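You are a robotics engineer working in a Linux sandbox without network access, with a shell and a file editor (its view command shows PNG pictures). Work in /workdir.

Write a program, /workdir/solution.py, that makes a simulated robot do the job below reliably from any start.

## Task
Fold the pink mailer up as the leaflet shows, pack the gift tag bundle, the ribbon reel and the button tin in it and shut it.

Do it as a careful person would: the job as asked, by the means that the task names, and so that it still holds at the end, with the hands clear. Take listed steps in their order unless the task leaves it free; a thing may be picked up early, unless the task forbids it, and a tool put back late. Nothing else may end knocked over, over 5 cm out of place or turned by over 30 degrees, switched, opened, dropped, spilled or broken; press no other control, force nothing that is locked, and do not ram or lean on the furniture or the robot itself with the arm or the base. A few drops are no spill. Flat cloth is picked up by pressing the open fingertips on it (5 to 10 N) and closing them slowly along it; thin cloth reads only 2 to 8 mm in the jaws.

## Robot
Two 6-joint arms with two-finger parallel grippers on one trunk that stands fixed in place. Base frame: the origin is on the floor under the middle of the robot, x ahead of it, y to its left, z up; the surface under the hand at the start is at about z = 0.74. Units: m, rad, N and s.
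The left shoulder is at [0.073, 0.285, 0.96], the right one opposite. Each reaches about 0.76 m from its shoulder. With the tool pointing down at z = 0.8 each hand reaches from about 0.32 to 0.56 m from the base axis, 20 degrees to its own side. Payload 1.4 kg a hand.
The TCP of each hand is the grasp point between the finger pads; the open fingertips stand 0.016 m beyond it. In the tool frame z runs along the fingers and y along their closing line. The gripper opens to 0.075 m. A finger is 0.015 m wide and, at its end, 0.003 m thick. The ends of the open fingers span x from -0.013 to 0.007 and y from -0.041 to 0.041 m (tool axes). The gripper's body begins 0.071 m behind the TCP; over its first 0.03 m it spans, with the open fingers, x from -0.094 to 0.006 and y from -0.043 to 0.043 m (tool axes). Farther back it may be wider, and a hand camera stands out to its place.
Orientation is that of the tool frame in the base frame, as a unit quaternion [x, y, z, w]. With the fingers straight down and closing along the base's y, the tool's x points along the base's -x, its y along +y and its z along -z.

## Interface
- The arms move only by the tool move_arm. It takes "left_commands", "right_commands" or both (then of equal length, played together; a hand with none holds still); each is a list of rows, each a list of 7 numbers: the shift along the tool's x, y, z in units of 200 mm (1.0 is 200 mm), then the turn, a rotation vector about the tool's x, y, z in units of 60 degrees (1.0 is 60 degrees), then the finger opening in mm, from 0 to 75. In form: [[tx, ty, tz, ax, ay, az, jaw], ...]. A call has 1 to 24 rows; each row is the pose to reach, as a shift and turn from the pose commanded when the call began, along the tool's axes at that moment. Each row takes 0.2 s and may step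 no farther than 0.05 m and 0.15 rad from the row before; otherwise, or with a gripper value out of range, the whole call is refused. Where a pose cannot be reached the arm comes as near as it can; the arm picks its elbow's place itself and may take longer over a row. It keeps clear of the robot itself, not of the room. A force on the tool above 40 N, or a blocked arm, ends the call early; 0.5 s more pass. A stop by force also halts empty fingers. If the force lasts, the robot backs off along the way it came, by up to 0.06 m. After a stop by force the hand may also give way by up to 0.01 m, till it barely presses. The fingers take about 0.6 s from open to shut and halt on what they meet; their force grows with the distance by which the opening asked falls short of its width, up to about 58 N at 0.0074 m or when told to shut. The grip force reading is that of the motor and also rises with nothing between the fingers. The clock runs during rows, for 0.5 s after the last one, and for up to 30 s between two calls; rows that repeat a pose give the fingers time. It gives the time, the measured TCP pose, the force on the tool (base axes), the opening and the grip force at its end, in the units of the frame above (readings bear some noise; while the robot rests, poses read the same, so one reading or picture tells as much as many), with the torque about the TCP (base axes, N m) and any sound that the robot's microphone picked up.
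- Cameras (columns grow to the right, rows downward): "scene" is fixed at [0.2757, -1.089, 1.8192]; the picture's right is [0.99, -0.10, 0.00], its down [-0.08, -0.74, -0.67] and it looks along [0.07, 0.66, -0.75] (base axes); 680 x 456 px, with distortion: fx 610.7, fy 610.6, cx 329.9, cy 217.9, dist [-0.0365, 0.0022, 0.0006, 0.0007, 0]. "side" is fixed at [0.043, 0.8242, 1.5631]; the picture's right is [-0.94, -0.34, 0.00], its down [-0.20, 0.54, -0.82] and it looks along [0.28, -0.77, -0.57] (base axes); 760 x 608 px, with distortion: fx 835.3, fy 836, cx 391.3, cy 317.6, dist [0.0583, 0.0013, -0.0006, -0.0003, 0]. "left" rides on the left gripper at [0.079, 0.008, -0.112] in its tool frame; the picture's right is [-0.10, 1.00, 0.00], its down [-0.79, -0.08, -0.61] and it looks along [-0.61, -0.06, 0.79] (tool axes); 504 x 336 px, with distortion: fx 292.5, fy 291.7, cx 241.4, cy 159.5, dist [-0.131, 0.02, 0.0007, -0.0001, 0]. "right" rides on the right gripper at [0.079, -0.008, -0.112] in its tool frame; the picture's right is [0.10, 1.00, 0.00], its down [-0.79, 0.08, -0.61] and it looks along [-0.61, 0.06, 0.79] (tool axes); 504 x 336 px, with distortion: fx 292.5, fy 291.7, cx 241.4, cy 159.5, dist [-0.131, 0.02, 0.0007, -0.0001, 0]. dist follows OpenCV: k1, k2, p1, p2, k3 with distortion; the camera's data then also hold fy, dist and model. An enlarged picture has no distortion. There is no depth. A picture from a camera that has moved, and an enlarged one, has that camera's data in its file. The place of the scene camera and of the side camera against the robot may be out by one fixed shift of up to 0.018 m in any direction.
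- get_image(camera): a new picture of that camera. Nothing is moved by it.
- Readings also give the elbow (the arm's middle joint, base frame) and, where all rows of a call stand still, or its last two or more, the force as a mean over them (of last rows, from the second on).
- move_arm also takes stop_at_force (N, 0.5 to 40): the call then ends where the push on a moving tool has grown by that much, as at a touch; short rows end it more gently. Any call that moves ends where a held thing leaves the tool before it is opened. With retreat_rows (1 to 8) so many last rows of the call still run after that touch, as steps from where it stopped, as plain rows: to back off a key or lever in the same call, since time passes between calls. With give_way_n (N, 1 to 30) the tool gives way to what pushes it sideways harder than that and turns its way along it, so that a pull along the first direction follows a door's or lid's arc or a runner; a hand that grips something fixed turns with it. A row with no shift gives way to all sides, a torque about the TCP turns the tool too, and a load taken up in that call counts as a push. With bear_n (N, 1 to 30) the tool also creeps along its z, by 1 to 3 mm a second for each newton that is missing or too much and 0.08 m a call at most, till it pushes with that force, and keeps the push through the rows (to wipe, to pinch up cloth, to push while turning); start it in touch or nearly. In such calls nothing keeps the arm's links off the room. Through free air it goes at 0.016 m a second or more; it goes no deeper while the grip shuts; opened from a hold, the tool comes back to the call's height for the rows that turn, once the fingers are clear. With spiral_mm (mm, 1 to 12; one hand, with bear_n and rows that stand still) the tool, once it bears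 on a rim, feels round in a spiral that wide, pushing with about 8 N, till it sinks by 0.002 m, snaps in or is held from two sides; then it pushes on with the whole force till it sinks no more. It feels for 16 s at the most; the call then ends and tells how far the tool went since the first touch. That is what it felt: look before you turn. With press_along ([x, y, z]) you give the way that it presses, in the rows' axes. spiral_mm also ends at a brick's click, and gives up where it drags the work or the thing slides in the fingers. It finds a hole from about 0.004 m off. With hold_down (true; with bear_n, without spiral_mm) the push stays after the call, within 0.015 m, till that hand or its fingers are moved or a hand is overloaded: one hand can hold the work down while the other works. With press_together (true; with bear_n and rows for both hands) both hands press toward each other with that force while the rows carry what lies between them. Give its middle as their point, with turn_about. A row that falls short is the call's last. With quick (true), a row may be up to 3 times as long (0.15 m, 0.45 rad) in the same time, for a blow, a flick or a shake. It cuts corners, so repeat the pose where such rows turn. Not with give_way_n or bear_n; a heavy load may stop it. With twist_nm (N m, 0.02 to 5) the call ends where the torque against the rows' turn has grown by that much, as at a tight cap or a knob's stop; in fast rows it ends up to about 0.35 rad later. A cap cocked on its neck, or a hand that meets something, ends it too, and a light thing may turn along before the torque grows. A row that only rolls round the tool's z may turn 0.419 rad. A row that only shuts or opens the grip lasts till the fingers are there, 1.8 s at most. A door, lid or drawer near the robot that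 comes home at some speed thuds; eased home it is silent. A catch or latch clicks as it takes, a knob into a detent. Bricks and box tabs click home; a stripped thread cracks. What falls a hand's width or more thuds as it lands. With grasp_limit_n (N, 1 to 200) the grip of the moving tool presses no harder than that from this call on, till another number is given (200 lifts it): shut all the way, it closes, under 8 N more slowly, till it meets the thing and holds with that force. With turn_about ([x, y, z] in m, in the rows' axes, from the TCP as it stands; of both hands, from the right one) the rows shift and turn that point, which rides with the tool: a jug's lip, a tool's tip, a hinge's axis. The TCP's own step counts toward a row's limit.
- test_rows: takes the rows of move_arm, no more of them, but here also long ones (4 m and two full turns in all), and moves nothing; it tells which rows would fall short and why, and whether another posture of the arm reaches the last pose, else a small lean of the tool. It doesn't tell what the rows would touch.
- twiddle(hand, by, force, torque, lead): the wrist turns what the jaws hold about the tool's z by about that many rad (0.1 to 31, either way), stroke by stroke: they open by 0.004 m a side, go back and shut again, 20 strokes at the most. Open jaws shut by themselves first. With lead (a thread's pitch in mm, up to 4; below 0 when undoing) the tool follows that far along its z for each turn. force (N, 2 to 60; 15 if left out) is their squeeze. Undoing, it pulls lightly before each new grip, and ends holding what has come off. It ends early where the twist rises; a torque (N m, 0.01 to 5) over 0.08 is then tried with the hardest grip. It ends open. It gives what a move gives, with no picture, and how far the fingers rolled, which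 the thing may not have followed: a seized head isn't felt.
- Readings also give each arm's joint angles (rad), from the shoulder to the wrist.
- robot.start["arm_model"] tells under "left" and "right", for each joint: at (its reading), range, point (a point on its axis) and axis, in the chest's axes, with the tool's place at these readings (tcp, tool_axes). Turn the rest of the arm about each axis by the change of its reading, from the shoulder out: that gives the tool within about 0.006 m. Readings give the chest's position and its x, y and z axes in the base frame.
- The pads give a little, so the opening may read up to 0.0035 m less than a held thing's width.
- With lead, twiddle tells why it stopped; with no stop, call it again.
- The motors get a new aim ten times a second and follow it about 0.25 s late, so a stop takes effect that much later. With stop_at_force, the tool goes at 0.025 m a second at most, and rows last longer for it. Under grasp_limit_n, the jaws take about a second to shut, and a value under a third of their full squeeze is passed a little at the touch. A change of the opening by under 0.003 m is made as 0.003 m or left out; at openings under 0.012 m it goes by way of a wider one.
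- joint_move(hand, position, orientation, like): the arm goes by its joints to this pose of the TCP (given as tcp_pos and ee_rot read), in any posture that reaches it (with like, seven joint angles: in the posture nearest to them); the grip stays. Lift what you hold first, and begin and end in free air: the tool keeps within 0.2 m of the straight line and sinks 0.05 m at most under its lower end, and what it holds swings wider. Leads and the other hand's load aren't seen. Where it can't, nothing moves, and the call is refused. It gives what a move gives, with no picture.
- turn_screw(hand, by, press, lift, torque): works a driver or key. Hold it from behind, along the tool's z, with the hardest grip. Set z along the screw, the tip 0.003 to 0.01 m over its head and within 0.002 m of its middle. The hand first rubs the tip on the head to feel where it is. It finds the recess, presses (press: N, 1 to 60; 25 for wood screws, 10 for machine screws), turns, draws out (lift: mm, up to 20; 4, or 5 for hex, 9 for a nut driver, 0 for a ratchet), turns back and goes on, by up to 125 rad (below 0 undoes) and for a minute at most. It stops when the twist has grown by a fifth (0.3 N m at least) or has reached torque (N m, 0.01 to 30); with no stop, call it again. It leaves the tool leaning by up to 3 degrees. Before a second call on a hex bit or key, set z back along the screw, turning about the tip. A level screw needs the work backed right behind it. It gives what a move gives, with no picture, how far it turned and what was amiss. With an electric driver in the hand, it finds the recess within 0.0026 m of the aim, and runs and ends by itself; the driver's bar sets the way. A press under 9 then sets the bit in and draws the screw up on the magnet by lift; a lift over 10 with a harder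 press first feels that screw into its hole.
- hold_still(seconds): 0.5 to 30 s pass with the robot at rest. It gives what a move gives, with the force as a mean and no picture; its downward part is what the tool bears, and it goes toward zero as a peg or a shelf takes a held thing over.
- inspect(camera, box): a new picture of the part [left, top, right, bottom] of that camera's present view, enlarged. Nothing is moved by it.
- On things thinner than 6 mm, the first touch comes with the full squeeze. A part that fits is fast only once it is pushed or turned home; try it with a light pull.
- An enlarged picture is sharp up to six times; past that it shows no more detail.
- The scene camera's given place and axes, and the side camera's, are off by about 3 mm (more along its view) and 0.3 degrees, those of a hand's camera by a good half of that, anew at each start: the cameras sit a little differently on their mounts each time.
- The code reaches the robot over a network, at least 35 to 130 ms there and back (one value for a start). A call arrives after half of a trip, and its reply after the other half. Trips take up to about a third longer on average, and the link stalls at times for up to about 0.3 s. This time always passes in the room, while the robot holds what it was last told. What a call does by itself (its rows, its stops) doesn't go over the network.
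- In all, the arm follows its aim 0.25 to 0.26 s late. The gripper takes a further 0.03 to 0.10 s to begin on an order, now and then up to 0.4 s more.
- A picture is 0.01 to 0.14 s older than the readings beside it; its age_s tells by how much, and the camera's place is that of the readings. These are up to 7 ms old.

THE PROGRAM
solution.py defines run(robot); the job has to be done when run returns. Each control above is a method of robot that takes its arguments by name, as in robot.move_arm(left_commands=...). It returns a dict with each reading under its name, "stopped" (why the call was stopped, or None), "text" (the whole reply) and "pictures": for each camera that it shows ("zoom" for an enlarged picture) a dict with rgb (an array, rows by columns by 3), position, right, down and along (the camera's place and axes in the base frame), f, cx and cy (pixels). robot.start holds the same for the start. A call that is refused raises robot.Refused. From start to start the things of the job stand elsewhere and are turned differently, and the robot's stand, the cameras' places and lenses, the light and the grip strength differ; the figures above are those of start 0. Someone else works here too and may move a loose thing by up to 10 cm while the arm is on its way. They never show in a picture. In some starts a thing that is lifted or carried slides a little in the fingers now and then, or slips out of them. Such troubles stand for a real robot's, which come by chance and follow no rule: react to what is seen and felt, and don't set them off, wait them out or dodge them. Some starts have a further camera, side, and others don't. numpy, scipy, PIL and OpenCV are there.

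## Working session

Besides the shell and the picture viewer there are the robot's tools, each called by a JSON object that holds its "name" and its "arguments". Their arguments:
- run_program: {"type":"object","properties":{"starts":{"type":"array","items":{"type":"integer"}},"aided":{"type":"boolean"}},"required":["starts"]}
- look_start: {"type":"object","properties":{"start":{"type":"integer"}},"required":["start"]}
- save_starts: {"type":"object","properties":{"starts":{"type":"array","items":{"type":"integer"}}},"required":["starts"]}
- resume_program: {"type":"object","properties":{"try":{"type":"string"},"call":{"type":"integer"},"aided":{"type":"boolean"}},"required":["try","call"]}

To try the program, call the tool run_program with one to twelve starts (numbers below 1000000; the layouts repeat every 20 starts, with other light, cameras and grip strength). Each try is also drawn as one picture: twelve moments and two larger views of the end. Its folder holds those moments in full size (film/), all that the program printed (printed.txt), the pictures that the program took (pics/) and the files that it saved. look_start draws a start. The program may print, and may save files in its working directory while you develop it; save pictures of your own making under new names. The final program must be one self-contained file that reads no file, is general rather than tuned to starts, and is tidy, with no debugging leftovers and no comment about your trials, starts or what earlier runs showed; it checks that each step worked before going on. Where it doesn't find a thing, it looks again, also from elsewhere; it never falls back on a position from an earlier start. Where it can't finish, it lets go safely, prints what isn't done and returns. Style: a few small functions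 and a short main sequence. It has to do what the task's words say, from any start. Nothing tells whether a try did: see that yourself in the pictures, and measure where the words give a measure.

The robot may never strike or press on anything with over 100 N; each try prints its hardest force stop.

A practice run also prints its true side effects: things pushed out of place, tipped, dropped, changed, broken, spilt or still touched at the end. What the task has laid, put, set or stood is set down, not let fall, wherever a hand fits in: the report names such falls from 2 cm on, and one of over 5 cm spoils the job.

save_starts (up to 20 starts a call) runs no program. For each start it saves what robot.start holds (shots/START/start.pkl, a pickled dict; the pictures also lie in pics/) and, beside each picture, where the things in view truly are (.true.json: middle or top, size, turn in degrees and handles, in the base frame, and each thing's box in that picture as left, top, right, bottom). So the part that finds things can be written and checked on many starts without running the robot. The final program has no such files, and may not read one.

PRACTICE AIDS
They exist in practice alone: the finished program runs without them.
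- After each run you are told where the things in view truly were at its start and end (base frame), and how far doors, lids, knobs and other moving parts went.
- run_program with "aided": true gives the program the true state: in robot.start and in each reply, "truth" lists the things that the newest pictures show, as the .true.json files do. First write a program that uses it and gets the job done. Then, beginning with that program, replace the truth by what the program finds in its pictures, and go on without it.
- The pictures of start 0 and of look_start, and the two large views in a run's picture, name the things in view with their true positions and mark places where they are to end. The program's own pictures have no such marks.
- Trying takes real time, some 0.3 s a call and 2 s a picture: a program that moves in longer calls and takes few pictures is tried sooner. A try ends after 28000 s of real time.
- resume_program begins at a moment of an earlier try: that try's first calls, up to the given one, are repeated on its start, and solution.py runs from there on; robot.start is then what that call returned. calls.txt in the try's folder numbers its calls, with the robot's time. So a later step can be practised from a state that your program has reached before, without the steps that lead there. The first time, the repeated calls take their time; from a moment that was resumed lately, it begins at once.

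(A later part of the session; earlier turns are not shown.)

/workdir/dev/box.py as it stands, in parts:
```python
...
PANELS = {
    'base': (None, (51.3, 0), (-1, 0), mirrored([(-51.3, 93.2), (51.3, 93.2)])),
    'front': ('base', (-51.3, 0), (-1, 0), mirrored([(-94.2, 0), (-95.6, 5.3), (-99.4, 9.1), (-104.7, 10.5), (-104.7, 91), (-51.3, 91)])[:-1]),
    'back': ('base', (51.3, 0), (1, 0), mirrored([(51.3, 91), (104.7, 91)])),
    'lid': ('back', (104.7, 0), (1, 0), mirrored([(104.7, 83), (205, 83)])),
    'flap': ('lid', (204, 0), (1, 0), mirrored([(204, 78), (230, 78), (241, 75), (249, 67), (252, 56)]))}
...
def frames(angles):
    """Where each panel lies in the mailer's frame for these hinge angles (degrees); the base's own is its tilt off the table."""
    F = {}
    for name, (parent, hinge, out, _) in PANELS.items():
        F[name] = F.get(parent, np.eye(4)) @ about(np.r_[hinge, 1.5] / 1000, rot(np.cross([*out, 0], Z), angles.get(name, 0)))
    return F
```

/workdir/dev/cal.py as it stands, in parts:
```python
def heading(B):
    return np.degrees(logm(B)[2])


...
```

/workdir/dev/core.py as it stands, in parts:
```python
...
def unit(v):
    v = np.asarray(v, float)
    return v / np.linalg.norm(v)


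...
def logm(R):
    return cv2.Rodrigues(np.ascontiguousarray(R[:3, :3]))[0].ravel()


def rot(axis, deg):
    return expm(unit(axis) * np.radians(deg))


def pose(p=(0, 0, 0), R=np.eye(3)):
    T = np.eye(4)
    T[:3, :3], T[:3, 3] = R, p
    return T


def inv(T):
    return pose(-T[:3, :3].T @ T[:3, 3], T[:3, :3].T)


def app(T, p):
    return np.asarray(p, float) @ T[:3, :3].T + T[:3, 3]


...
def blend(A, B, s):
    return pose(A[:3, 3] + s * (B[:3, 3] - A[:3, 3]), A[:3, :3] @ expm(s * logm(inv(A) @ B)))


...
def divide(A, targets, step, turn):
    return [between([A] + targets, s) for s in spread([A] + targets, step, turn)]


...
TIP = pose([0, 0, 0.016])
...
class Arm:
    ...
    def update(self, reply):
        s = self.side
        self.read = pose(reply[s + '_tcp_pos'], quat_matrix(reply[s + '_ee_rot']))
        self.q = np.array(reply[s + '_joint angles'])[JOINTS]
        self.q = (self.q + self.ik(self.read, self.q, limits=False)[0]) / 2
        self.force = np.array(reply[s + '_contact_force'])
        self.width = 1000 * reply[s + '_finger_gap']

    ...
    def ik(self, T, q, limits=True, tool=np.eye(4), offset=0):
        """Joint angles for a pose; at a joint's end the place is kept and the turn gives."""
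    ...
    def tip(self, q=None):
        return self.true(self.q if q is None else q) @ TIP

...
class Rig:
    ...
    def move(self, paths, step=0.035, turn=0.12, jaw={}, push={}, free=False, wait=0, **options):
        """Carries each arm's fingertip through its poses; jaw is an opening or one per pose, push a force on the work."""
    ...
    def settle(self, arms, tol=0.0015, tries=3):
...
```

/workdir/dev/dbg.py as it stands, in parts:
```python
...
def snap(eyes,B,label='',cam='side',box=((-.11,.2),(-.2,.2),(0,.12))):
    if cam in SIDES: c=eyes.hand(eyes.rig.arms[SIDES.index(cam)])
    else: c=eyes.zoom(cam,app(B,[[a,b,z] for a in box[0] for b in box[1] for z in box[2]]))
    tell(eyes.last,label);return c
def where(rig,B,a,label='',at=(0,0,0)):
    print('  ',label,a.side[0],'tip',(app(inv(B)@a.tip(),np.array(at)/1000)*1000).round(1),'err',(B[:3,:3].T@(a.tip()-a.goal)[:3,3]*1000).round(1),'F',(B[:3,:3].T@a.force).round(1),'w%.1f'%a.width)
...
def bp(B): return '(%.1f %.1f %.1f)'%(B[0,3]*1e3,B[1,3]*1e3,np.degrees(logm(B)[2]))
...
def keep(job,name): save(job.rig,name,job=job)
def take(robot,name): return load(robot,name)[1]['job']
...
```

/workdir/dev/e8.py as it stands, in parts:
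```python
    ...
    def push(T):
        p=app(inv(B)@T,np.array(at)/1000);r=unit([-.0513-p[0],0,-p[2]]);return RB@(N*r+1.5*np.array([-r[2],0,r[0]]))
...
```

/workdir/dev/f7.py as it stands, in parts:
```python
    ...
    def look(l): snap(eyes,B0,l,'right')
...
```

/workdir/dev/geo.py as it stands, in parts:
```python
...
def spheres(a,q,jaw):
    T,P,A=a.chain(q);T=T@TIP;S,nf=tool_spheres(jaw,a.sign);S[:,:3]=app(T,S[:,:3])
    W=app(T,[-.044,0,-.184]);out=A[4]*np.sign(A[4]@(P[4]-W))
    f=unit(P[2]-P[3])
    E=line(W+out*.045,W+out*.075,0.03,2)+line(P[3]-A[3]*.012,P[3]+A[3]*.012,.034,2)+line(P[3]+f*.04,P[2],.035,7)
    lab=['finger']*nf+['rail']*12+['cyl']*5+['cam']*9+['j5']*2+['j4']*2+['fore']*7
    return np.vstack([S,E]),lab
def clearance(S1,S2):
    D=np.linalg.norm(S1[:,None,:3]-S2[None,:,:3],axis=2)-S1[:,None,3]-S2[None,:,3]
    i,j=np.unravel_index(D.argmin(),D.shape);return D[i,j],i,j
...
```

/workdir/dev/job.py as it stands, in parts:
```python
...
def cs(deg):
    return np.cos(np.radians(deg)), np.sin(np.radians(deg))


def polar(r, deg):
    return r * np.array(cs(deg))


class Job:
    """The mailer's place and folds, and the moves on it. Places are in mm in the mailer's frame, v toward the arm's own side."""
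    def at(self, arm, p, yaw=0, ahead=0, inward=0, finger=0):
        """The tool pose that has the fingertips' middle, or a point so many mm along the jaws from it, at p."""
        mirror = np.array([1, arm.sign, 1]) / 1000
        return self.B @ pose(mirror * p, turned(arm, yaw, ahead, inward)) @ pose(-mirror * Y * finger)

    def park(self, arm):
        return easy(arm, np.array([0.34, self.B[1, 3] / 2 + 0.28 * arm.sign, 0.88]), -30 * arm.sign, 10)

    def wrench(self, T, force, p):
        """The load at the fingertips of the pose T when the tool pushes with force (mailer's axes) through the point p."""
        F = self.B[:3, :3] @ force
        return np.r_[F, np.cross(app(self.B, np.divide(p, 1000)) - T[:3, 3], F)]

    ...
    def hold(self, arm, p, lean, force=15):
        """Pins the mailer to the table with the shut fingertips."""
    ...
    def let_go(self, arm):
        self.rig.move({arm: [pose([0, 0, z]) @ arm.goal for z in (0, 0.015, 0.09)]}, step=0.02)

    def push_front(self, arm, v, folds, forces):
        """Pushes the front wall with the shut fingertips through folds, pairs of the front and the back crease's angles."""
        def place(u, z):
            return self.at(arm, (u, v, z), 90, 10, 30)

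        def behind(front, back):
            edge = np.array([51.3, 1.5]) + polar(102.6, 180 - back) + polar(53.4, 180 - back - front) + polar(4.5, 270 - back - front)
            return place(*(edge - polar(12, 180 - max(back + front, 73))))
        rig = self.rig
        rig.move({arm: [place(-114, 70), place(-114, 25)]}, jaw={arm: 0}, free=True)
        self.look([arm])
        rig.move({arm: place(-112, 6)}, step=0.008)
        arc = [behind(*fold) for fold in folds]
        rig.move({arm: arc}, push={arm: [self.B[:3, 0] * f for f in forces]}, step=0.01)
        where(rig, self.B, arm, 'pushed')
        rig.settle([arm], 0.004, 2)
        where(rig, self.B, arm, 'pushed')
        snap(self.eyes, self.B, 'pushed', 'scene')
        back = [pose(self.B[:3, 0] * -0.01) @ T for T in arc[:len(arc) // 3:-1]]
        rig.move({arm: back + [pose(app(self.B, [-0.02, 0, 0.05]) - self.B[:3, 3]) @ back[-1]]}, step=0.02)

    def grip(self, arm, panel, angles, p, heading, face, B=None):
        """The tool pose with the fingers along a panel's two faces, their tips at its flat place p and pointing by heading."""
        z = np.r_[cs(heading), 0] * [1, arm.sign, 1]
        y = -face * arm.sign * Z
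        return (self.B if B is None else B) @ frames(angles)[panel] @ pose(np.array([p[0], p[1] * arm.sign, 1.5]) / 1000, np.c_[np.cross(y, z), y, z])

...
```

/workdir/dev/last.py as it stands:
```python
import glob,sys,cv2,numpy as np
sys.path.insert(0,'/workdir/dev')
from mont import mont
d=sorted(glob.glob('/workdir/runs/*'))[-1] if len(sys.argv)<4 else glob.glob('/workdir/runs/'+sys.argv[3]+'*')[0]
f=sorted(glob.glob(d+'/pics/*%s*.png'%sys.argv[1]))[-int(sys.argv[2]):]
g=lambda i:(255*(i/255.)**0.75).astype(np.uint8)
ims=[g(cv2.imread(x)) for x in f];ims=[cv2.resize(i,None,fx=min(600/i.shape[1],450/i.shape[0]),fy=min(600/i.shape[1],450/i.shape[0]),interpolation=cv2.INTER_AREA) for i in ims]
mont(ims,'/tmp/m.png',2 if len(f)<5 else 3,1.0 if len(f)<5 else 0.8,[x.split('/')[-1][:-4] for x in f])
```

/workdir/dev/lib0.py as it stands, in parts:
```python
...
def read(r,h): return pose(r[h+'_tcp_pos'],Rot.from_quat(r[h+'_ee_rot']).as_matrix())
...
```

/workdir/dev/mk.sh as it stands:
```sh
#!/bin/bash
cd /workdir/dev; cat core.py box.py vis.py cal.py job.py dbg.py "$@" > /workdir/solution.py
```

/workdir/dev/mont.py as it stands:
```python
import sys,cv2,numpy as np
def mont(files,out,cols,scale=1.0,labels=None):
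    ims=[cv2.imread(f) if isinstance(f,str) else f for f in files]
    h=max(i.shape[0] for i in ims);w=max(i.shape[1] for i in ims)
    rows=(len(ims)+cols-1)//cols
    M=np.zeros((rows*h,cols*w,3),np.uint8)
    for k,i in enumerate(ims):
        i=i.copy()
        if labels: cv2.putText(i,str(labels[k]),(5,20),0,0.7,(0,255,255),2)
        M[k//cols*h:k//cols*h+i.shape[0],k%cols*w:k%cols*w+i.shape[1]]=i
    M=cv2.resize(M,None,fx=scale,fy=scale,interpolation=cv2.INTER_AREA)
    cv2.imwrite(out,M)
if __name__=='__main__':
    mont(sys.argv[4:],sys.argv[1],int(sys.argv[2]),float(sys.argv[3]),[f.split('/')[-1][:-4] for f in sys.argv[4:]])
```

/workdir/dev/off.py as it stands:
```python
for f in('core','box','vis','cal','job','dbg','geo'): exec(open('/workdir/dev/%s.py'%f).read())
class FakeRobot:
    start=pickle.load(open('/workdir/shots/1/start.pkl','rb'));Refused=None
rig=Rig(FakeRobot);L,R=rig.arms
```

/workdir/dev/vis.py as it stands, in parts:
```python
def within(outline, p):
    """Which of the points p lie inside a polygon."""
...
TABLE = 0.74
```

View /tmp/m.png

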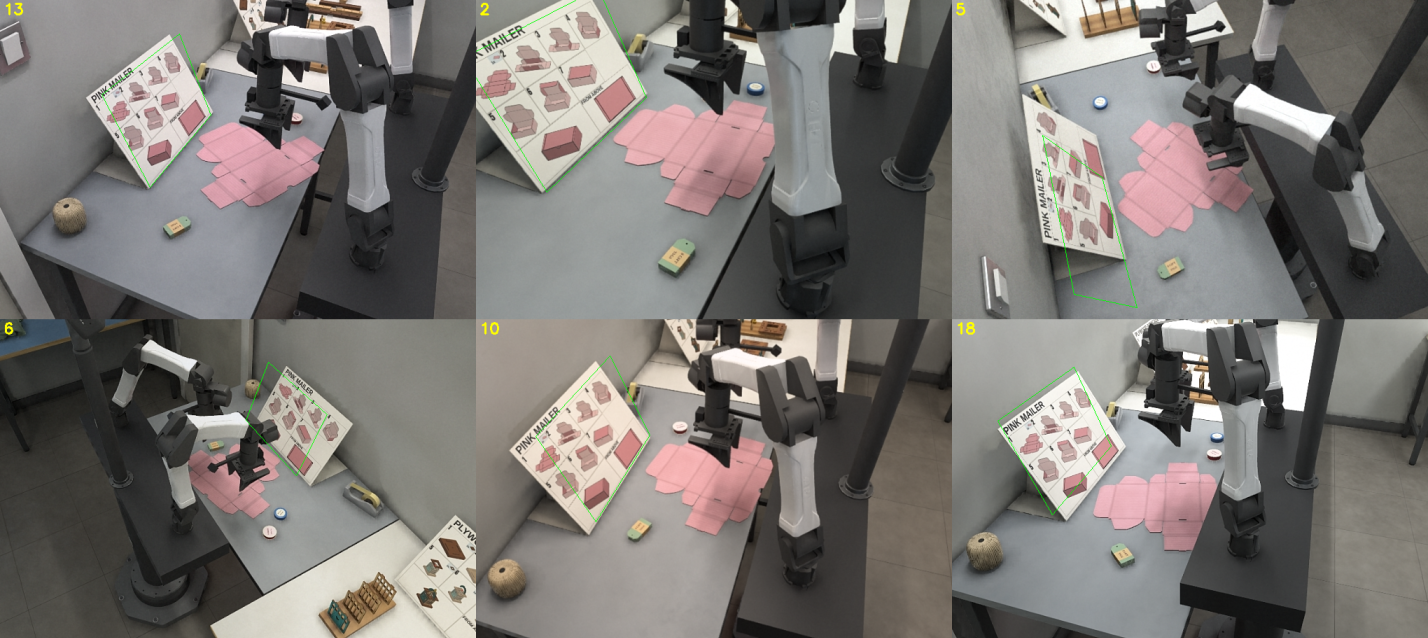

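```bash
cd /workdir; cat >> dev/geo.py <<'E'
def poly_dist(poly,p):
    a=np.array(poly,float);b=np.roll(a,-1,0);d=b-a
    t=(((p[:,None]-a)*d).sum(2)/(d*d).sum(1).clip(1e-9)).clip(0,1)
    D=np.linalg.norm(p[:,None]-a-t[...,None]*d,axis=2).min(1)
    return np.where(within(poly,p/1000),0,D)
def panel_dist(S,B,ang):
    out={}
    for n,F in frames(ang).items():
        p=app(inv(B@F),S[:,:3])*1000
        out[n]=np.hypot(poly_dist(PANELS[n][3],p[:,:2]),p[:,2]-1.5)-1.5-S[:,3]*1000
    return out
FOOT=.61
def scores(a,T,jaw,B,ang,work=(),other=None,skip=()):
    """named clearances; the work panels may be touched by the fingertip only"""
    q,e=a.ik(T,np.radians([-40*a.sign,50,90,40,90,0]),tool=TIP)
    if e[0]>.001 or e[1]>.02: return {'ik':-50-np.degrees(e[1])}
    S,lab=spheres(a,q,jaw);lab=np.array(lab);depth=-1000*app(inv(T),S[:,:3])[:,2]
    m=np.degrees(np.minimum(q-a.range[:,0],a.range[:,1]-q));o={'J%d'%(m.argmin()+1):m.min()*1.5-8}
    body=lab!='finger'
    o['table']=((S[:,2]-S[:,3]-.74)*1000)[body].min()-20
    o['slab']=((np.hypot(np.maximum(S[:,0]-.15,0),np.maximum(np.abs(S[:,2]-.895)-.025,0))-S[:,3])*1000).min()-30
    o['leaf']=(((FOOT-S[:,0])*.883+(S[:,2]-.74)*.47-S[:,3])*1000).min()-10
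    for n,d in panel_dist(S,B,ang).items():
        if n in skip: continue
        if n in work: d=np.where(depth>12,d+12*(1-depth/60).clip(0),99)
        o[n+':'+lab[d.argmin()]]=d.min()
    if other is not None:
        d,i,j=clearance(S,other);o['arm:'+lab[i]]=d*1000-22
    return o
def worst(o,k=2): return ' '.join('%s=%.0f'%kv for kv in sorted(o.items(),key=lambda kv:kv[1])[:k])
def body(a,T,jaw): return spheres(a,a.ik(T,np.radians([-40*a.sign,50,90,40,90,0]),tool=TIP)[0],jaw)[0]
E
cat > /tmp/o1.py <<'E'
exec(open('/workdir/dev/off.py').read())
import itertools,sys
job=Job();job.B=B=pose([.42,0,TABLE])
H=body(R,job.grip(R,'front',{'front':90},(-72,45),-38,-1),3)
which=sys.argv[1]
for e in(-10,25,60,95,125,155):
    s=-1 if which=='front' else 1
    c,sn=cs(e);p=np.array([s*51.3,90])+33*np.array([-s*sn,c])+5.5*np.array([s*c,sn])
    ang={'front':90,'back':90,which+' earL':e,'innerL':14,'innerR':14}
    if which=='back': ang['front earL']=95
    res=[]
    for yaw,ah,inw in itertools.product(range(-70,151,22),(-10,5,20,35),(15,30,45,58)):
        o=scores(L,job.at(L,(*p,20),yaw,ah,inw),0,B,ang,[which+' earL'],H,skip=['base','outerL'])
        res.append((min(o.values()),yaw,ah,inw,worst(o)))
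    res.sort(reverse=True);print(e,p.round(),[r[1:4]+(round(r[0]),) for r in res[:14]],res[0][4])
E
(python3 /tmp/o1.py front > /tmp/f.txt &  python3 /tmp/o1.py back > /tmp/b.txt; wait); cat /tmp/f.txt /tmp/b.txt
```

```text
-10 [-62. 122.] [(84, 35, 15, 15), (62, 35, 30, 14), (62, 35, 15, 14), (84, 20, 15, 12), (106, 20, 15, 11), (128, 20, 15, 11), (84, 20, 30, 10), (106, 20, 30, 9), (128, 20, 30, 9), (40, 35, 30, 9), (84, 35, 30, 8), (84, 20, 45, 8), (-70, 35, 15, 8), (40, 35, 15, 8)] front earL:finger=15 slab=20
25 [-42. 122.] [(-70, 35, 15, 17), (-70, 35, 30, 16), (106, 20, 45, 16), (106, 20, 30, 15), (84, 35, 30, 15), (-70, 20, 30, 14), (128, 20, 30, 14), (-70, 20, 15, 14), (106, 5, 45, 14), (128, 20, 15, 14), (84, 35, 45, 13), (106, 35, 15, 13), (84, 20, 45, 13), (-48, 35, 15, 13)] front earL:finger=17 topL:finger=22
60 [-25. 111.] [(-48, 35, 30, 18), (-26, 35, 45, 18), (-70, 35, 30, 17), (-26, 35, 30, 17), (-26, 20, 45, 17), (-48, 20, 30, 16), (106, 35, 45, 16), (-70, 20, 30, 16), (-26, 35, 15, 15), (-26, 20, 30, 15), (-26, 5, 45, 15), (-48, 35, 15, 15), (-48, 5, 30, 15), (-70, 35, 15, 14)] front earL:finger=18 front:finger=25
95 [-18.  93.] [(-26, 20, 45, 18), (-26, 35, 45, 17), (-26, 5, 45, 15), (-70, 5, 30, 14), (-48, 5, 30, 14), (-4, 35, 30, 14), (-70, 20, 30, 14), (-48, 35, 45, 14), (-26, 35, 30, 14), (-48, 20, 30, 14), (-70, 35, 30, 14), (-4, 35, 45, 14), (-48, 35, 30, 13), (-4, 5, 58, 12)] front earL:finger=18 front:finger=25
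125 [-21.  76.] [(-70, -10, 30, 13), (-70, 5, 30, 12), (-26, 20, 45, 12), (-48, 35, 45, 11), (40, 20, 45, 11), (-48, 5, 30, 11), (-26, 35, 45, 10), (-48, 20, 30, 9), (62, 20, 45, 9), (-4, 35, 45, 8), (-70, 5, 15, 8), (106, -10, 45, 8), (84, 5, 45, 8), (-26, 5, 45, 8)] wingL:rail=13 innerL:finger=14
155 [-32.  62.] [(-70, -10, 30, 12), (84, -10, 45, 10), (-70, -10, 15, 9), (106, -10, 45, 7), (-26, 20, 58, 5), (-48, 5, 30, 4), (62, 5, 30, 4), (62, 5, 45, 4), (-4, 20, 58, 4), (84, 5, 45, 3), (-48, -10, 30, 3), (-70, 5, 30, 3), (-70, 5, 15, 3), (-26, 20, 45, 2)] front earL:finger=12 front:finger=13
-10 [ 62. 122.] [(18, -10, 15, 8), (-4, -10, 15, 8), (-48, -10, 15, 8), (-26, -10, 15, 7), (-70, -10, 30, 7), (18, -10, 30, 7), (-4, -10, 30, 7), (-48, -10, 30, 7), (40, -10, 30, 6), (-26, -10, 30, 6), (18, -10, 45, 6), (106, 35, 30, 6), (84, 35, 30, 6), (106, 35, 58, 6)] back earL:finger=8 wingL:rail=10
25 [ 42. 122.] [(40, -10, 58, 13), (-4, -10, 45, 13), (40, -10, 45, 13), (18, -10, 45, 13), (-26, -10, 30, 12), (-70, -10, 30, 12), (18, -10, 58, 12), (-48, -10, 30, 12), (-4, 5, 58, 11), (18, 5, 58, 11), (-26, 5, 45, 11), (-4, 5, 45, 10), (18, 5, 45, 10), (-4, -10, 30, 10)] back earL:finger=13 table=16
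60 [ 25. 111.] [(18, 5, 58, 16), (-4, 5, 45, 16), (40, -10, 58, 16), (-26, 5, 45, 15), (-4, -10, 45, 14), (-70, -10, 30, 14), (-4, 20, 45, 14), (-26, 20, 45, 14), (18, -10, 45, 13), (-4, 35, 45, 13), (-48, 35, 45, 13), (-70, 5, 30, 13), (-26, 35, 45, 13), (-4, 5, 58, 12)] table=16 back earL:finger=18
95 [18. 93.] [(-26, 20, 45, 15), (-26, 35, 45, 14), (-70, 20, 30, 14), (-48, 35, 45, 14), (-48, 35, 30, 12), (-48, 20, 30, 12), (-70, 35, 30, 12), (-4, 5, 58, 12), (18, -10, 58, 12), (-4, 20, 58, 11), (-70, 20, 15, 11), (-26, 5, 45, 10), (84, 20, 45, 9), (-26, 35, 30, 9)] front earL:finger=15 wingL:rail=18
125 [21. 76.] [(84, 20, 45, 11), (-48, 35, 45, 9), (-70, 20, 30, 9), (106, 20, 30, 8), (-48, 20, 45, 7), (106, 20, 45, 7), (84, 20, 30, 7), (-26, 35, 45, 6), (-70, 20, 15, 6), (128, 5, 58, 5), (-26, 20, 58, 5), (128, 20, 30, 4), (84, 35, 45, 4), (128, 5, 30, 4)] front earL:finger=11 back earL:finger=11
155 [32. 62.] [(128, 20, 30, 12), (106, 20, 30, 9), (128, 20, 45, 9), (62, 35, 30, 9), (84, 35, 45, 8), (84, 35, 30, 8), (-70, 35, 30, 8), (106, 35, 30, 5), (106, 20, 45, 5), (106, 35, 45, 5), (128, 20, 58, 5), (84, 20, 30, 4), (106, 35, 58, 3), (-48, 35, 45, 2)] back:finger=12 arm:rail=14
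```

```bash
cd /workdir; python3 - <<'E'
s=open('dev/job.py').read()
i=s.index("    def push_front(")
s=s[:i]+'''    def raise_base(self, arm, holder, top=75):
        """Starts the back crease: with the back wall pinned, the base is swung up by the front wall's raised edge."""
        def place(u, z):
            return self.at(arm, (u, 25, z), 90, 10, 30)

        def behind(back, front=27):
            edge = np.array([51.3, 1.5]) + polar(102.6, 180 - back) + polar(53.4, 180 - back - front) + polar(4.5, 270 - back - front)
            return place(*(edge - polar(12, 180 - max(back + front, 73))))
        rig = self.rig
        self.hold(holder, (90, 40), (90, 0, 30))
        rig.move({arm: [place(-114, 70), place(-114, 25)]}, jaw={arm: 0}, free=True)
        rig.move({arm: place(-112, 6)}, step=0.008)
        angles = np.linspace(0, top, 11)
        arc = [behind(a) for a in angles]
        rig.move({arm: arc}, push={arm: [self.B[:3, 0] * f for f in np.interp(angles, (0, 15, 75), (1, 2, 3))]}, step=0.01, wait=8)
        where(rig, self.B, arm, 'pushed')
        back = [pose(self.B[:3, 0] * -0.012) @ T for T in arc[:3:-1]]
        rig.move({arm: back + [self.at(arm, (-75, 70, 150), 90, 5, 35)]}, step=0.02)
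        self.let_go(holder)
        self.angles.update(back=0.65 * (top - 14.5), base=0.65 * (top - 14.5))

    def grip(self, arm, panel, angles, p, heading, face, B=None):
        """The tool pose with the fingers along a panel's two faces, their tips at its flat place p and pointing by heading."""
        z = np.r_[cs(heading), 0] * [1, arm.sign, 1]
        y = -face * arm.sign * Z
        return (self.B if B is None else B) @ frames(angles)[panel] @ pose(np.array([p[0], p[1] * arm.sign, 1.5]) / 1000, np.c_[np.cross(y, z), y, z])

    def on_front(self, arm, front, base=0, B=None):
        return self.grip(arm, 'front', {'front': front, 'base': base}, (-76, 42), -38, -1, B)

    def pinch(self, arm, T, around, out, width):
        """Brings the open fingers from the side out to the pose around, and shuts them on the way to T."""
        rig = self.rig
        rig.move({arm: [pose(out * 0.085) @ around, pose(out * 0.045) @ around]}, jaw={arm: width}, free=True)
        rig.move({arm: around}, step=0.012)
        where(rig, self.B, arm, 'around')
        rig.move({arm: T}, jaw={arm: 0}, step=0.003, wait=3, grasp_limit_n=45)
        where(rig, self.B, arm, 'shut')

    def release(self, arm, out):
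        self.rig.move({arm: arm.goal}, jaw={arm: 22}, wait=1)
        self.rig.move({arm: [pose(out * d) @ arm.goal for d in (0.04, 0.08)]}, step=0.02)

    def slide(self, arm, B):
        """Slides the mailer over the table by a pinched wall."""
        self.rig.move({arm: [T @ inv(self.B) @ arm.goal for T in divide(self.B, [B], 0.02, 0.1)]})
        self.B = B

    def bend(self, arm, pose_at, start, top, brace):
        """Turns a pinched wall from start to top and back to its new rest; the base bears on the table at brace."""
        def load(a, rest):
            moment = 0.0075 * max(0, min(a - rest, 0.32 * a + 10))
            return self.wrench(pose_at(a), -moment / 0.103 * Z, brace) + self.wrench(pose_at(a), -1.5 * Z, np.multiply(brace, [-1, 1, 1]))
        up = np.linspace(start, top, 12)[1:]
        self.rig.move({arm: [pose_at(a) for a in up]}, push={arm: [load(a, 20) for a in up]}, wait=20)
        where(self.rig, self.B, arm, 'bent');print('      turn err',np.degrees(self.B[:3,:3].T@logm(arm.tip()[:3,:3]@arm.goal[:3,:3].T)).round(1),self.rig.reply[arm.side+'_wrist_torque'])
        snap(self.eyes, self.B, 'bent', 'scene')
        rest = 0.65 * (top - 14.5)
        down = np.linspace(top, rest, 6)[1:]
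        self.rig.move({arm: [pose_at(a) for a in down]}, push={arm: [load(a, rest) for a in down]})
        return rest

    def fold_front(self, arm, B):
        base, rest = self.angles['base'], self.angles['front']
        front = max(rest, 78 - base)
        T, mid = self.on_front(arm, front, base), self.on_front(arm, (front + 3 * rest) / 4, base)
        self.pinch(arm, T, pose(mid[:3, 3], T[:3, :3]), unit(Z - 0.45 * self.B[:3, 0]), 26 + (front - rest) / 2)
        self.rig.move({arm: [self.on_front(arm, front + s * (90 - front), (1 - s) * base, blend(self.B, B, s)) for s in np.linspace(0, 1, 8)[1:]]}, step=0.02)
        self.B = B
        self.angles['base'] = 0
        self.angles['front'] = self.bend(arm, lambda a: self.on_front(arm, a), 90, 150, (51, 40 * arm.sign, 0))

    def fold_back(self, arm, holder):
        ear = 'back ear' + arm.side[0].upper()

        def pose_at(a):
            return self.grip(arm, ear, {'back': a, ear: np.interp(a, (35, 90, 150), (22, 5, -8))}, (80, 112), -126, 1)
        rest = self.angles['back']
        T, mid = pose_at(rest), self.grip(arm, ear, {'back': rest, ear: 5}, (80, 112), -126, 1)
        self.pinch(arm, T, pose(mid[:3, 3], T[:3, :3]), unit(-mid[:3, 2] + 0.15 * Z), 28)
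        snap(self.eyes, self.B, 'shut', 'scene')
        self.release(holder, Z)
        self.rig.move({holder: self.park(holder)}, free=True)
        self.angles['back'] = self.bend(arm, pose_at, rest, 149, (-51, 90 * arm.sign, 0))
        self.release(arm, -arm.goal[:3, 2])
'''
open('dev/job.py','w').write(s)
E
cat > dev/g5.py <<'E'
def run(robot):
    job=take(robot,'a1');rig=job.rig;L,R=rig.arms
    job.raise_base(R,L)
    rig.move({L:job.at(L,(0,190,130),70,0,30)},free=True)
    job.look([R,L])
    keep(job,'a2')
    job.fold_front(R,pose([.385,.01,TABLE],rot(Z,-22)))
    job.slide(R,pose([.41,-.01,TABLE],rot(Z,2)))
    job.look([L])
    keep(job,'a3')
    job.fold_back(L,R)
    job.look([L,R]);snap(job.eyes,job.B,'rest','scene')
    keep(job,'a4')
E
cat > /tmp/o2.py <<'E'
exec(open('/workdir/dev/off.py').read())
import dev_dummy if False else None
E
cat > /tmp/o2.py <<'E'
exec(open('/workdir/dev/off.py').read())
import builtins
g=globals();g['FOOT']=.66
job=Job();job.B=B=pose([.397,.01,TABLE],rot(Z,-10))
ang={'base':39,'back':39,'front':15,'innerL':14,'innerR':14}
P=job.at(L,(0,190,130),70,0,30);print('Lpark',worst(scores(L,P,0,B,ang),3))
print('Rlook',worst(scores(R,job.at(R,(-75,70,150),90,5,35),0,B,ang,other=body(L,P,0)),3))
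print('pinch',worst(scores(R,job.on_front(R,39,39),30,B,ang,skip=['front'],other=body(L,P,0)),3))
job.B=B=pose([.385,.01,TABLE],rot(Z,-22))
for a in(90,120,150): print(a,worst(scores(R,job.on_front(R,a),3,B,{**ang,'base':0,'front':a},skip=['front'],other=body(L,P,0)),5))
job.B=B=pose([.41,-.01,TABLE],rot(Z,2));H=body(R,job.on_front(R,88),3);ang={**ang,'base':0,'front':88}
print('Lpark',worst(scores(L,P,0,B,ang,other=H),3))
for a in(39,60,90,120,149):
    e=np.interp(a, (35, 90, 150), (22, 5, -8));T=job.grip(L,'back earL',{'back':a,'back earL':e},(80,112),-126,1)
    print(a,worst(scores(L,T,28 if a==39 else 3,B,{**ang,'back':a,'back earL':e},skip=['back earL'],other=H if a==39 else None),5))
E
python3 /tmp/o2.py
```

```text
Lpark J4=29 innerL:finger=56 front earL:finger=76
Rlook front:finger=39 front earR:finger=44 J3=66
pinch front earR:finger=17 base:finger=25 outerR:finger=50
90 front earR:finger=16 base:finger=20 table=47 outerR:finger=48 innerR:cam=52
120 base:finger=15 front earR:finger=16 table=32 innerR:cam=37 outerR:finger=44
150 wingR:j5=-24 lid:j5=-22 flap:j5=-21 table=-6 back:rail=-1
Lpark J4=29 innerL:finger=112 back earL:finger=133
39 wingL:finger=1 J4=16 back:finger=21 outerL:finger=22 lid:finger=29
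60 wingL:finger=-6 back:finger=15 table=19 outerL:finger=22 lid:finger=26
90 wingL:finger=-3 table=5 back:finger=15 outerL:finger=23 lid:finger=26
120 wingL:finger=-1 table=6 back:finger=15 outerL:finger=18 lid:finger=26
149 wingL:finger=-4 table=0 front earL:finger=3 innerL:rail=8 J4=9
```

```bash
cd /workdir; dev/mk.sh g5.py
```

```text
(no output)
```

{"name": "resume_program", "arguments": {"try": "037_start13", "call": 67, "aided": true}}

```text
start 13: the program ran to its end; ended at 183 s after 38 calls; force stops 0; side effects: none; picture: runs/039_start13/film.png
truly, at the start (base frame, m): pink mailer middle [0.382, 0.0, 0.741], turned -118.0 degrees; gift tag bundle middle [0.508, 0.306, 0.748], turned 60.0 degrees; pink mailer inside top [0.386, -0.002, 0.743], turned -118.0 degrees; ribbon reel middle [0.377, -0.276, 0.748], turned -35.0 degrees; button tin middle [0.462, -0.257, 0.748], turned 83.0 degrees; pink mailer front wall middle [0.314, 0.037, 0.741], turned to 0.0 degrees (shut 90.0, open 0.0); pink mailer left front ear middle [0.368, 0.135, 0.741], turned to -0.0 degrees (shut 90.0, open 0.0); pink mailer right inner wall middle [0.297, -0.158, 0.741], turned to 0.0 degrees (shut 90.0, open 0.0); pink mailer right back ear middle [0.397, -0.135, 0.741], turned to 0.0 degrees (shut 90.0, open 0.0); pink mailer right wall top middle [0.311, -0.132, 0.741], turned to 0.0 degrees (shut 90.0, open 0.0); pink mailer left outer wall middle [0.439, 0.105, 0.741], turned to -0.0 degrees (shut 90.0, open 0.0); pink mailer right lid wing middle [0.471, -0.163, 0.741], turned to 0.0 degrees (shut 90.0, open 0.0); pink mailer right outer wall middle [0.325, -0.106, 0.741], turned to -0.0 degrees (shut 90.0, open 0.0); pink mailer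 left wall top middle [0.453, 0.132, 0.741], turned to -0.0 degrees (shut 90.0, open 0.0); pink mailer right front ear middle [0.262, -0.063, 0.741], turned to -0.0 degrees (shut 90.0, open 0.0); pink mailer left inner wall middle [0.467, 0.157, 0.741], turned to 0.0 degrees (shut 90.0, open 0.0)
truly, at the end (base frame, m): pink mailer middle [0.412, -0.012, 0.741], turned -84.0 degrees; gift tag bundle middle [0.508, 0.306, 0.748], turned 60.0 degrees; pink mailer inside top [0.416, -0.012, 0.743], turned -84.0 degrees; ribbon reel middle [0.377, -0.276, 0.748], turned -35.0 degrees; button tin middle [0.462, -0.257, 0.748], turned 83.0 degrees; pink mailer left lid wing middle [0.472, 0.095, 0.843], turned to 1.5 degrees (shut 90.0, open 0.0); pink mailer left inner wall middle [0.394, 0.165, 0.75], turned to 14.3 degrees (shut 90.0, open 0.0); pink mailer left back ear middle [0.456, 0.105, 0.766], turned to 1.8 degrees (shut 90.0, open 0.0); pink mailer left wall top middle [0.397, 0.137, 0.742], turned to 1.0 degrees (shut 90.0, open 0.0); pink mailer left outer wall middle [0.4, 0.107, 0.742], turned to 0.8 degrees (shut 90.0, open 0.0); pink mailer left front ear middle [0.344, 0.093, 0.766], turned to -10.3 degrees (shut 90.0, open 0.0); pink mailer lid middle [0.482, -0.005, 0.843], turned to 0.7 degrees (shut 90.0, open 0.0); pink mailer back wall middle [0.469, -0.006, 0.768], turned to 79.1 degrees (shut 90.0, open 0.0); pink mailer right inner wall middle [0.43, -0.189, 0.748], turned to 14.4 degrees (shut 90.0, open 0.0); pink mailer right front ear middle [0.366, -0.129, 0.766], turned to -10.3 degrees (shut 90.0, open 0.0); pink mailer tuck flap middle [0.495, -0.004, 0.914], turned to -0.1 degrees (shut 90.0, open 0.0)
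truly, parts that move: pink mailer front wall turns from 90 (shut) to 0 (open) degrees: 0 at the start, 0 to 147.7 on the way, 84.8 at the end; pink mailer left front ear turns from 90 (shut) to 0 (open) degrees: -0 at the start, -26.2 to 0.1 on the way, -10.3 at the end; pink mailer right inner wall turns from 90 (shut) to 0 (open) degrees: 0 at the start, 0 to 14.5 on the way, 14.4 at the end; pink mailer right back ear turns from 90 (shut) to 0 (open) degrees: 0 at the start, 0 to 0.6 on the way, 0.6 at the end; pink mailer right wall top turns from 90 (shut) to 0 (open) degrees: 0 at the start, 0 to 1.1 on the way, 1 at the end; pink mailer left outer wall turns from 90 (shut) to 0 (open) degrees: -0 at the start, -0 to 1.5 on the way, 0.8 at the end; pink mailer right lid wing turns from 90 (shut) to 0 (open) degrees: 0 at the start, 0 to 0 on the way, 0 at the end; pink mailer right outer wall turns from 90 (shut) to 0 (open) degrees: -0 at the start, -0 to 2.1 on the way, 0.3 at the end
   hold l tip [90.3 40.4  2.2] err [ 0.3  0.4 -2.8] F [-4.9  1.1 17.1] w0.0
   pushed r tip [ 42.7 -23.4 149.2] err [13.7  1.6  7.2] F [-7.8 -5.  -1.4] w0.0
[look] box (397.3 7.7 -9.0) tilt 38 z 34 Lin=14 Lto=1 Rin=14 Rto=1 fr=15
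     fit-true (1.3 -0.3 -0.1) moved (1.7 -2.1 0.7) tipfix [[-1.8, 1.6, -0.9], [2.2, -2.2, -0.8]] [500 614]
CHECKPOINT a2 call 79
   around r tip [-43.9 -39.3  86.9] err [-1.7  2.7  1. ] F [-0.2  0.7  3.5] w38.9
   shut r tip [-32.1 -37.4  94.9] err [2.6 4.6 6.1] F [-3.9 -2.4  1.1] w2.4
   bent r tip [-28.2 -39.7  16.8] err [1.7 2.3 3. ] F [-4.5 -0.3  7.8] w2.4
      turn err [ 0.9 -0.  -0.2] [-0.22, -0.15, 0.07]
[bent] box (381.0 9.0 -22.0) tilt 2 z 3 Lfrea=-26 Lin=14 Lto=1 Rfrea=-26 Rin=14 Rou=1 Rto=1 ba=25 fr=148
[look] box (407.0 -10.0 2.0) tilt 1 z 2 Lfrea=-10 Lin=14 Lto=1 Rfrea=-10 Rin=14 Rto=1 ba=31 fr=87
     fit-true (-0.0 1.7 0.1) moved (1.1 2.1 0.1) tipfix [[0.7, -0.8, 0.4]] [256 346]
CHECKPOINT a3 call 89
   around l tip [ 76.1 108.7  16.2] err [ 1.2 -3.3 -1.7] F [-14.5   0.8   2.9] w27.9
   shut l tip [ 69.6 108.6  25.9] err [-2.1 -1.8  2.6] F [14.3 -0.9 -3.3] w2.2
[shut] box (402.0 -9.0 3.0) tilt 1 z 2 Lbaea=22 Lin=14 Lliwi=14 Lto=1 Rfrea=-10 Rto=1 ba=32 fr=88 li=3
   bent l tip [ 22.9 107.9  25.1] err [-5.4 -3.9  6.3] F [-0.1  3.2 14. ] w3.5
      turn err [-2.1  0.5 -1.4] [-0.28, 0.97, -0.39]
[bent] box (396.9 -9.0 -2.0) tilt 3 z 4 Lbaea=-7 Lfrea=-10 Lin=14 Lliwi=2 Lou=1 Lto=1 Rin=14 ba=140 fr=85 li=2
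[look] box (412.0 -12.0 6.0) tilt 0 z 1 Lbaea=2 Lfrea=-10 Lin=14 Lliwi=2 Lou=1 Lto=1 Rfrea=-10 Rin=14 ba=79 li=1
     fit-true (0.7 -0.9 0.3) moved (5.7 -4.8 4.2) tipfix [[-0.5, -2.7, 0.3], [1.5, 3.7, 1.1]] [460 586]
[rest] box (412.0 -12.0 6.0) tilt 0 z 1 Lbaea=2 Lfrea=-10 Lin=14 Lliwi=2 Lou=1 Lto=1 Rfrea=-10 Rin=14 ba=79 li=1
CHECKPOINT a4 call 105
```

```bash
cd /workdir; python3 dev/last.py zoom 4
```

```text
(no output)
```

View /tmp/m.png

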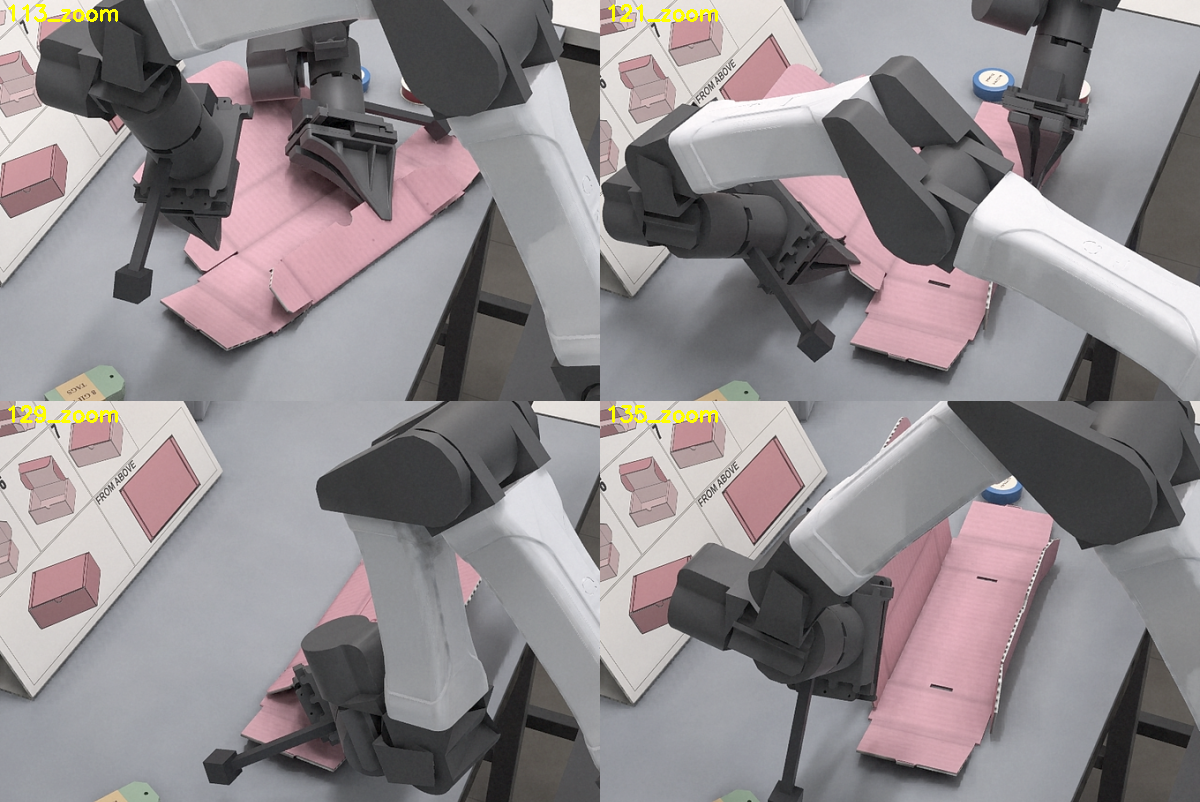

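```bash
cd /workdir
cat >> dev/job.py <<'E'

    def hold_front(self, arm, B):
        """Pinches the upright front wall and slides the mailer to B by it."""
        T = self.on_front(arm, self.angles['front'])
        self.pinch(arm, T, T, Z, 26)
        self.angles['front'] = 90
        self.rig.move({arm: self.on_front(arm, 90)})
        self.slide(arm, B)
        self.rig.move({arm: arm.goal}, push={arm: -3 * Z})
        self.holder, self.held = arm, inv(self.B) @ arm.goal

    def follow(self):
        """Notes how the mailer has moved with the hand that holds it."""
        T = self.holder.tip()
        R = rot(Z, heading(T @ inv(self.held)))
        self.B = pose(np.r_[(T[:3, 3] - R @ self.held[:3, 3])[:2], TABLE], R)

    def stroke(self, arm, path, forces, **options):
        """Pushes along a path with these forces while the other hand bears the opposite load."""
        other, T = self.holder, self.holder.goal
        back = [np.r_[-F - 3 * Z, -np.cross(P[:3, 3] - T[:3, 3], F) * [0, 0, 1]] for P, F in zip(path, forces)]
        self.rig.move({arm: path, other: [T] * len(path)}, push={arm: list(forces), other: back}, **options)

    def behind_ear(self, arm, wall, angle, out=0, up=0):
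        """The pose with the shut fingertips against an ear's outside, and the way they push."""
        ear, s = wall + ' ear' + arm.side[0].upper(), 1 if wall == 'back' else -1
        T = frames({**self.angles, ear: angle})[ear]
        p = app(T, np.array([s * 71, arm.sign * (123 + out), -4]) / 1000) * [1000, 1000 * arm.sign, 1000]
        ahead = np.interp(angle, (0, 90, 155), (-14, 18, 35) if wall == 'back' else (30, 12, -10))
        return self.at(arm, p + up * Z, -62, ahead, 31), self.B[:3, :3] @ T[:3, 2]

    def fold_ear(self, arm, wall, top=156):
        rig, ear = self.rig, wall + ' ear' + arm.side[0].upper()
        rest = self.angles.get(ear, 0)
        self.follow()
        rig.move({arm: [self.behind_ear(arm, wall, rest - 18, *more)[0] for more in ((45, 45), (20, 15), (0, 0))]}, jaw={arm: 0}, step=0.02)
        where(rig, self.B, arm, 'behind')
        angles = np.arange(rest, top, 9)
        path, ways = zip(*[self.behind_ear(arm, wall, a) for a in (*angles, top)])
        self.stroke(arm, list(path), [w * np.interp(a - rest, (0, 20, 150), (0, 1.2, 3.5)) for a, w in zip((*angles, top), ways)], step=0.006)
        was = self.B
        self.follow();print('      box moved',bp(inv(was)@self.B))
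        arm.goal = self.behind_ear(arm, wall, top)[0]
        where(rig, self.B, arm, 'end')
        rig.settle([arm], 0.002)
        rig.robot.hold_still(seconds=2)
        where(rig, self.B, arm, 'end')
        snap(self.eyes, self.B, 'ear', 'scene')
        path = [self.behind_ear(arm, wall, a)[0] for a in (135, 115, 95, 78)] + [self.behind_ear(arm, wall, 60, 25, 25)[0]]
        self.stroke(arm, path, np.zeros((5, 3)), step=0.012)
        self.angles[ear] = 92
E
cat > /tmp/o2.py <<'E'
exec(open('/workdir/dev/off.py').read())
job=Job();job.B=B=pose([.42,0,TABLE])
job.angles=ang={'back':80,'front':90,'innerL':14,'innerR':14,'front earL':-10}
H=body(R,job.on_front(R,90),3)
for wall in('front','back'):
    ear=wall+' earL';rest=ang.get(ear,0)
    for more in ((45,45),(20,15),(0,0)): print(wall,more,worst(scores(L,job.behind_ear(L,wall,rest-18,*more)[0],0,B,ang,[ear],H,skip=['base','outerL']),3))
    for e in(0,25,50,75,100,125,156):
        print(wall,e,worst(scores(L,job.behind_ear(L,wall,e)[0],0,B,{**ang,ear:e},[ear],H,skip=['base','outerL']),3))
    ang[ear]=92
    print('out',worst(scores(L,job.behind_ear(L,wall,60,25,25)[0],0,B,ang,[],H),3))
E
python3 /tmp/o2.py
```

```text
front (45, 45) slab=8 J3=19 front earL:finger=66
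front (20, 15) slab=20 J3=21 front earL:finger=29
front (0, 0) front earL:finger=11 J3=26 table=26
front 0 front earL:finger=7 topL:finger=21 innerL:finger=24
front 25 front earL:finger=14 topL:finger=21 innerL:finger=24
front 50 front earL:finger=16 topL:finger=23 front:finger=25
front 75 front earL:finger=15 innerL:finger=24 front:finger=25
front 100 front earL:finger=14 innerL:finger=20 front:finger=24
front 125 front earL:finger=13 innerL:finger=19 front:finger=19
front 156 front earL:finger=12 front:finger=12 innerL:finger=17
out front earL:finger=31 outerL:finger=40 topL:finger=43
back (45, 45) J4=8 leaf=23 wingL:finger=46
back (20, 15) leaf=17 J4=21 back earL:finger=27
back (0, 0) back earL:finger=16 leaf=17 table=18
back 0 back earL:finger=7 table=20 topL:finger=22
back 25 back earL:finger=8 topL:finger=20 innerL:finger=23
back 50 back earL:finger=11 wingL:rail=19 topL:finger=25
back 75 back earL:finger=13 front earL:finger=25 wingL:rail=27
back 100 front earL:finger=14 back earL:finger=15 back:finger=26
back 125 front earL:finger=12 back earL:finger=18 back:finger=22
back 156 back:finger=11 front earL:finger=14 back earL:finger=15
out back earL:finger=32 front earL:finger=37 outerL:finger=47
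```

```bash
cd /workdir; cat > dev/g6.py <<'E'
def run(robot):
    job=take(robot,'a4');rig=job.rig;L,R=rig.arms
    job.angles['front']=85
    rig.move({L:job.at(L,(20,230,110),60,0,35)},free=True)
    job.hold_front(R,pose([.42,0,TABLE]))
    rig.move({L:job.at(L,(-40,190,90),20,10,30)},free=True)
    rig.move({L:job.at(L,(-60,180,80),-62,20,31)},free=True)
    job.look([L])
    job.held=inv(job.B)@R.tip()
    keep(job,'a5')
    job.fold_ear(L,'front')
    job.fold_ear(L,'back')
    rig.move({L:job.at(L,(-30,190,80),-40,15,31)},free=True)
    job.look([L]);snap(job.eyes,job.B,'rest','scene')
    keep(job,'a6')
E
dev/mk.sh g6.py
```

```text
(no output)
```

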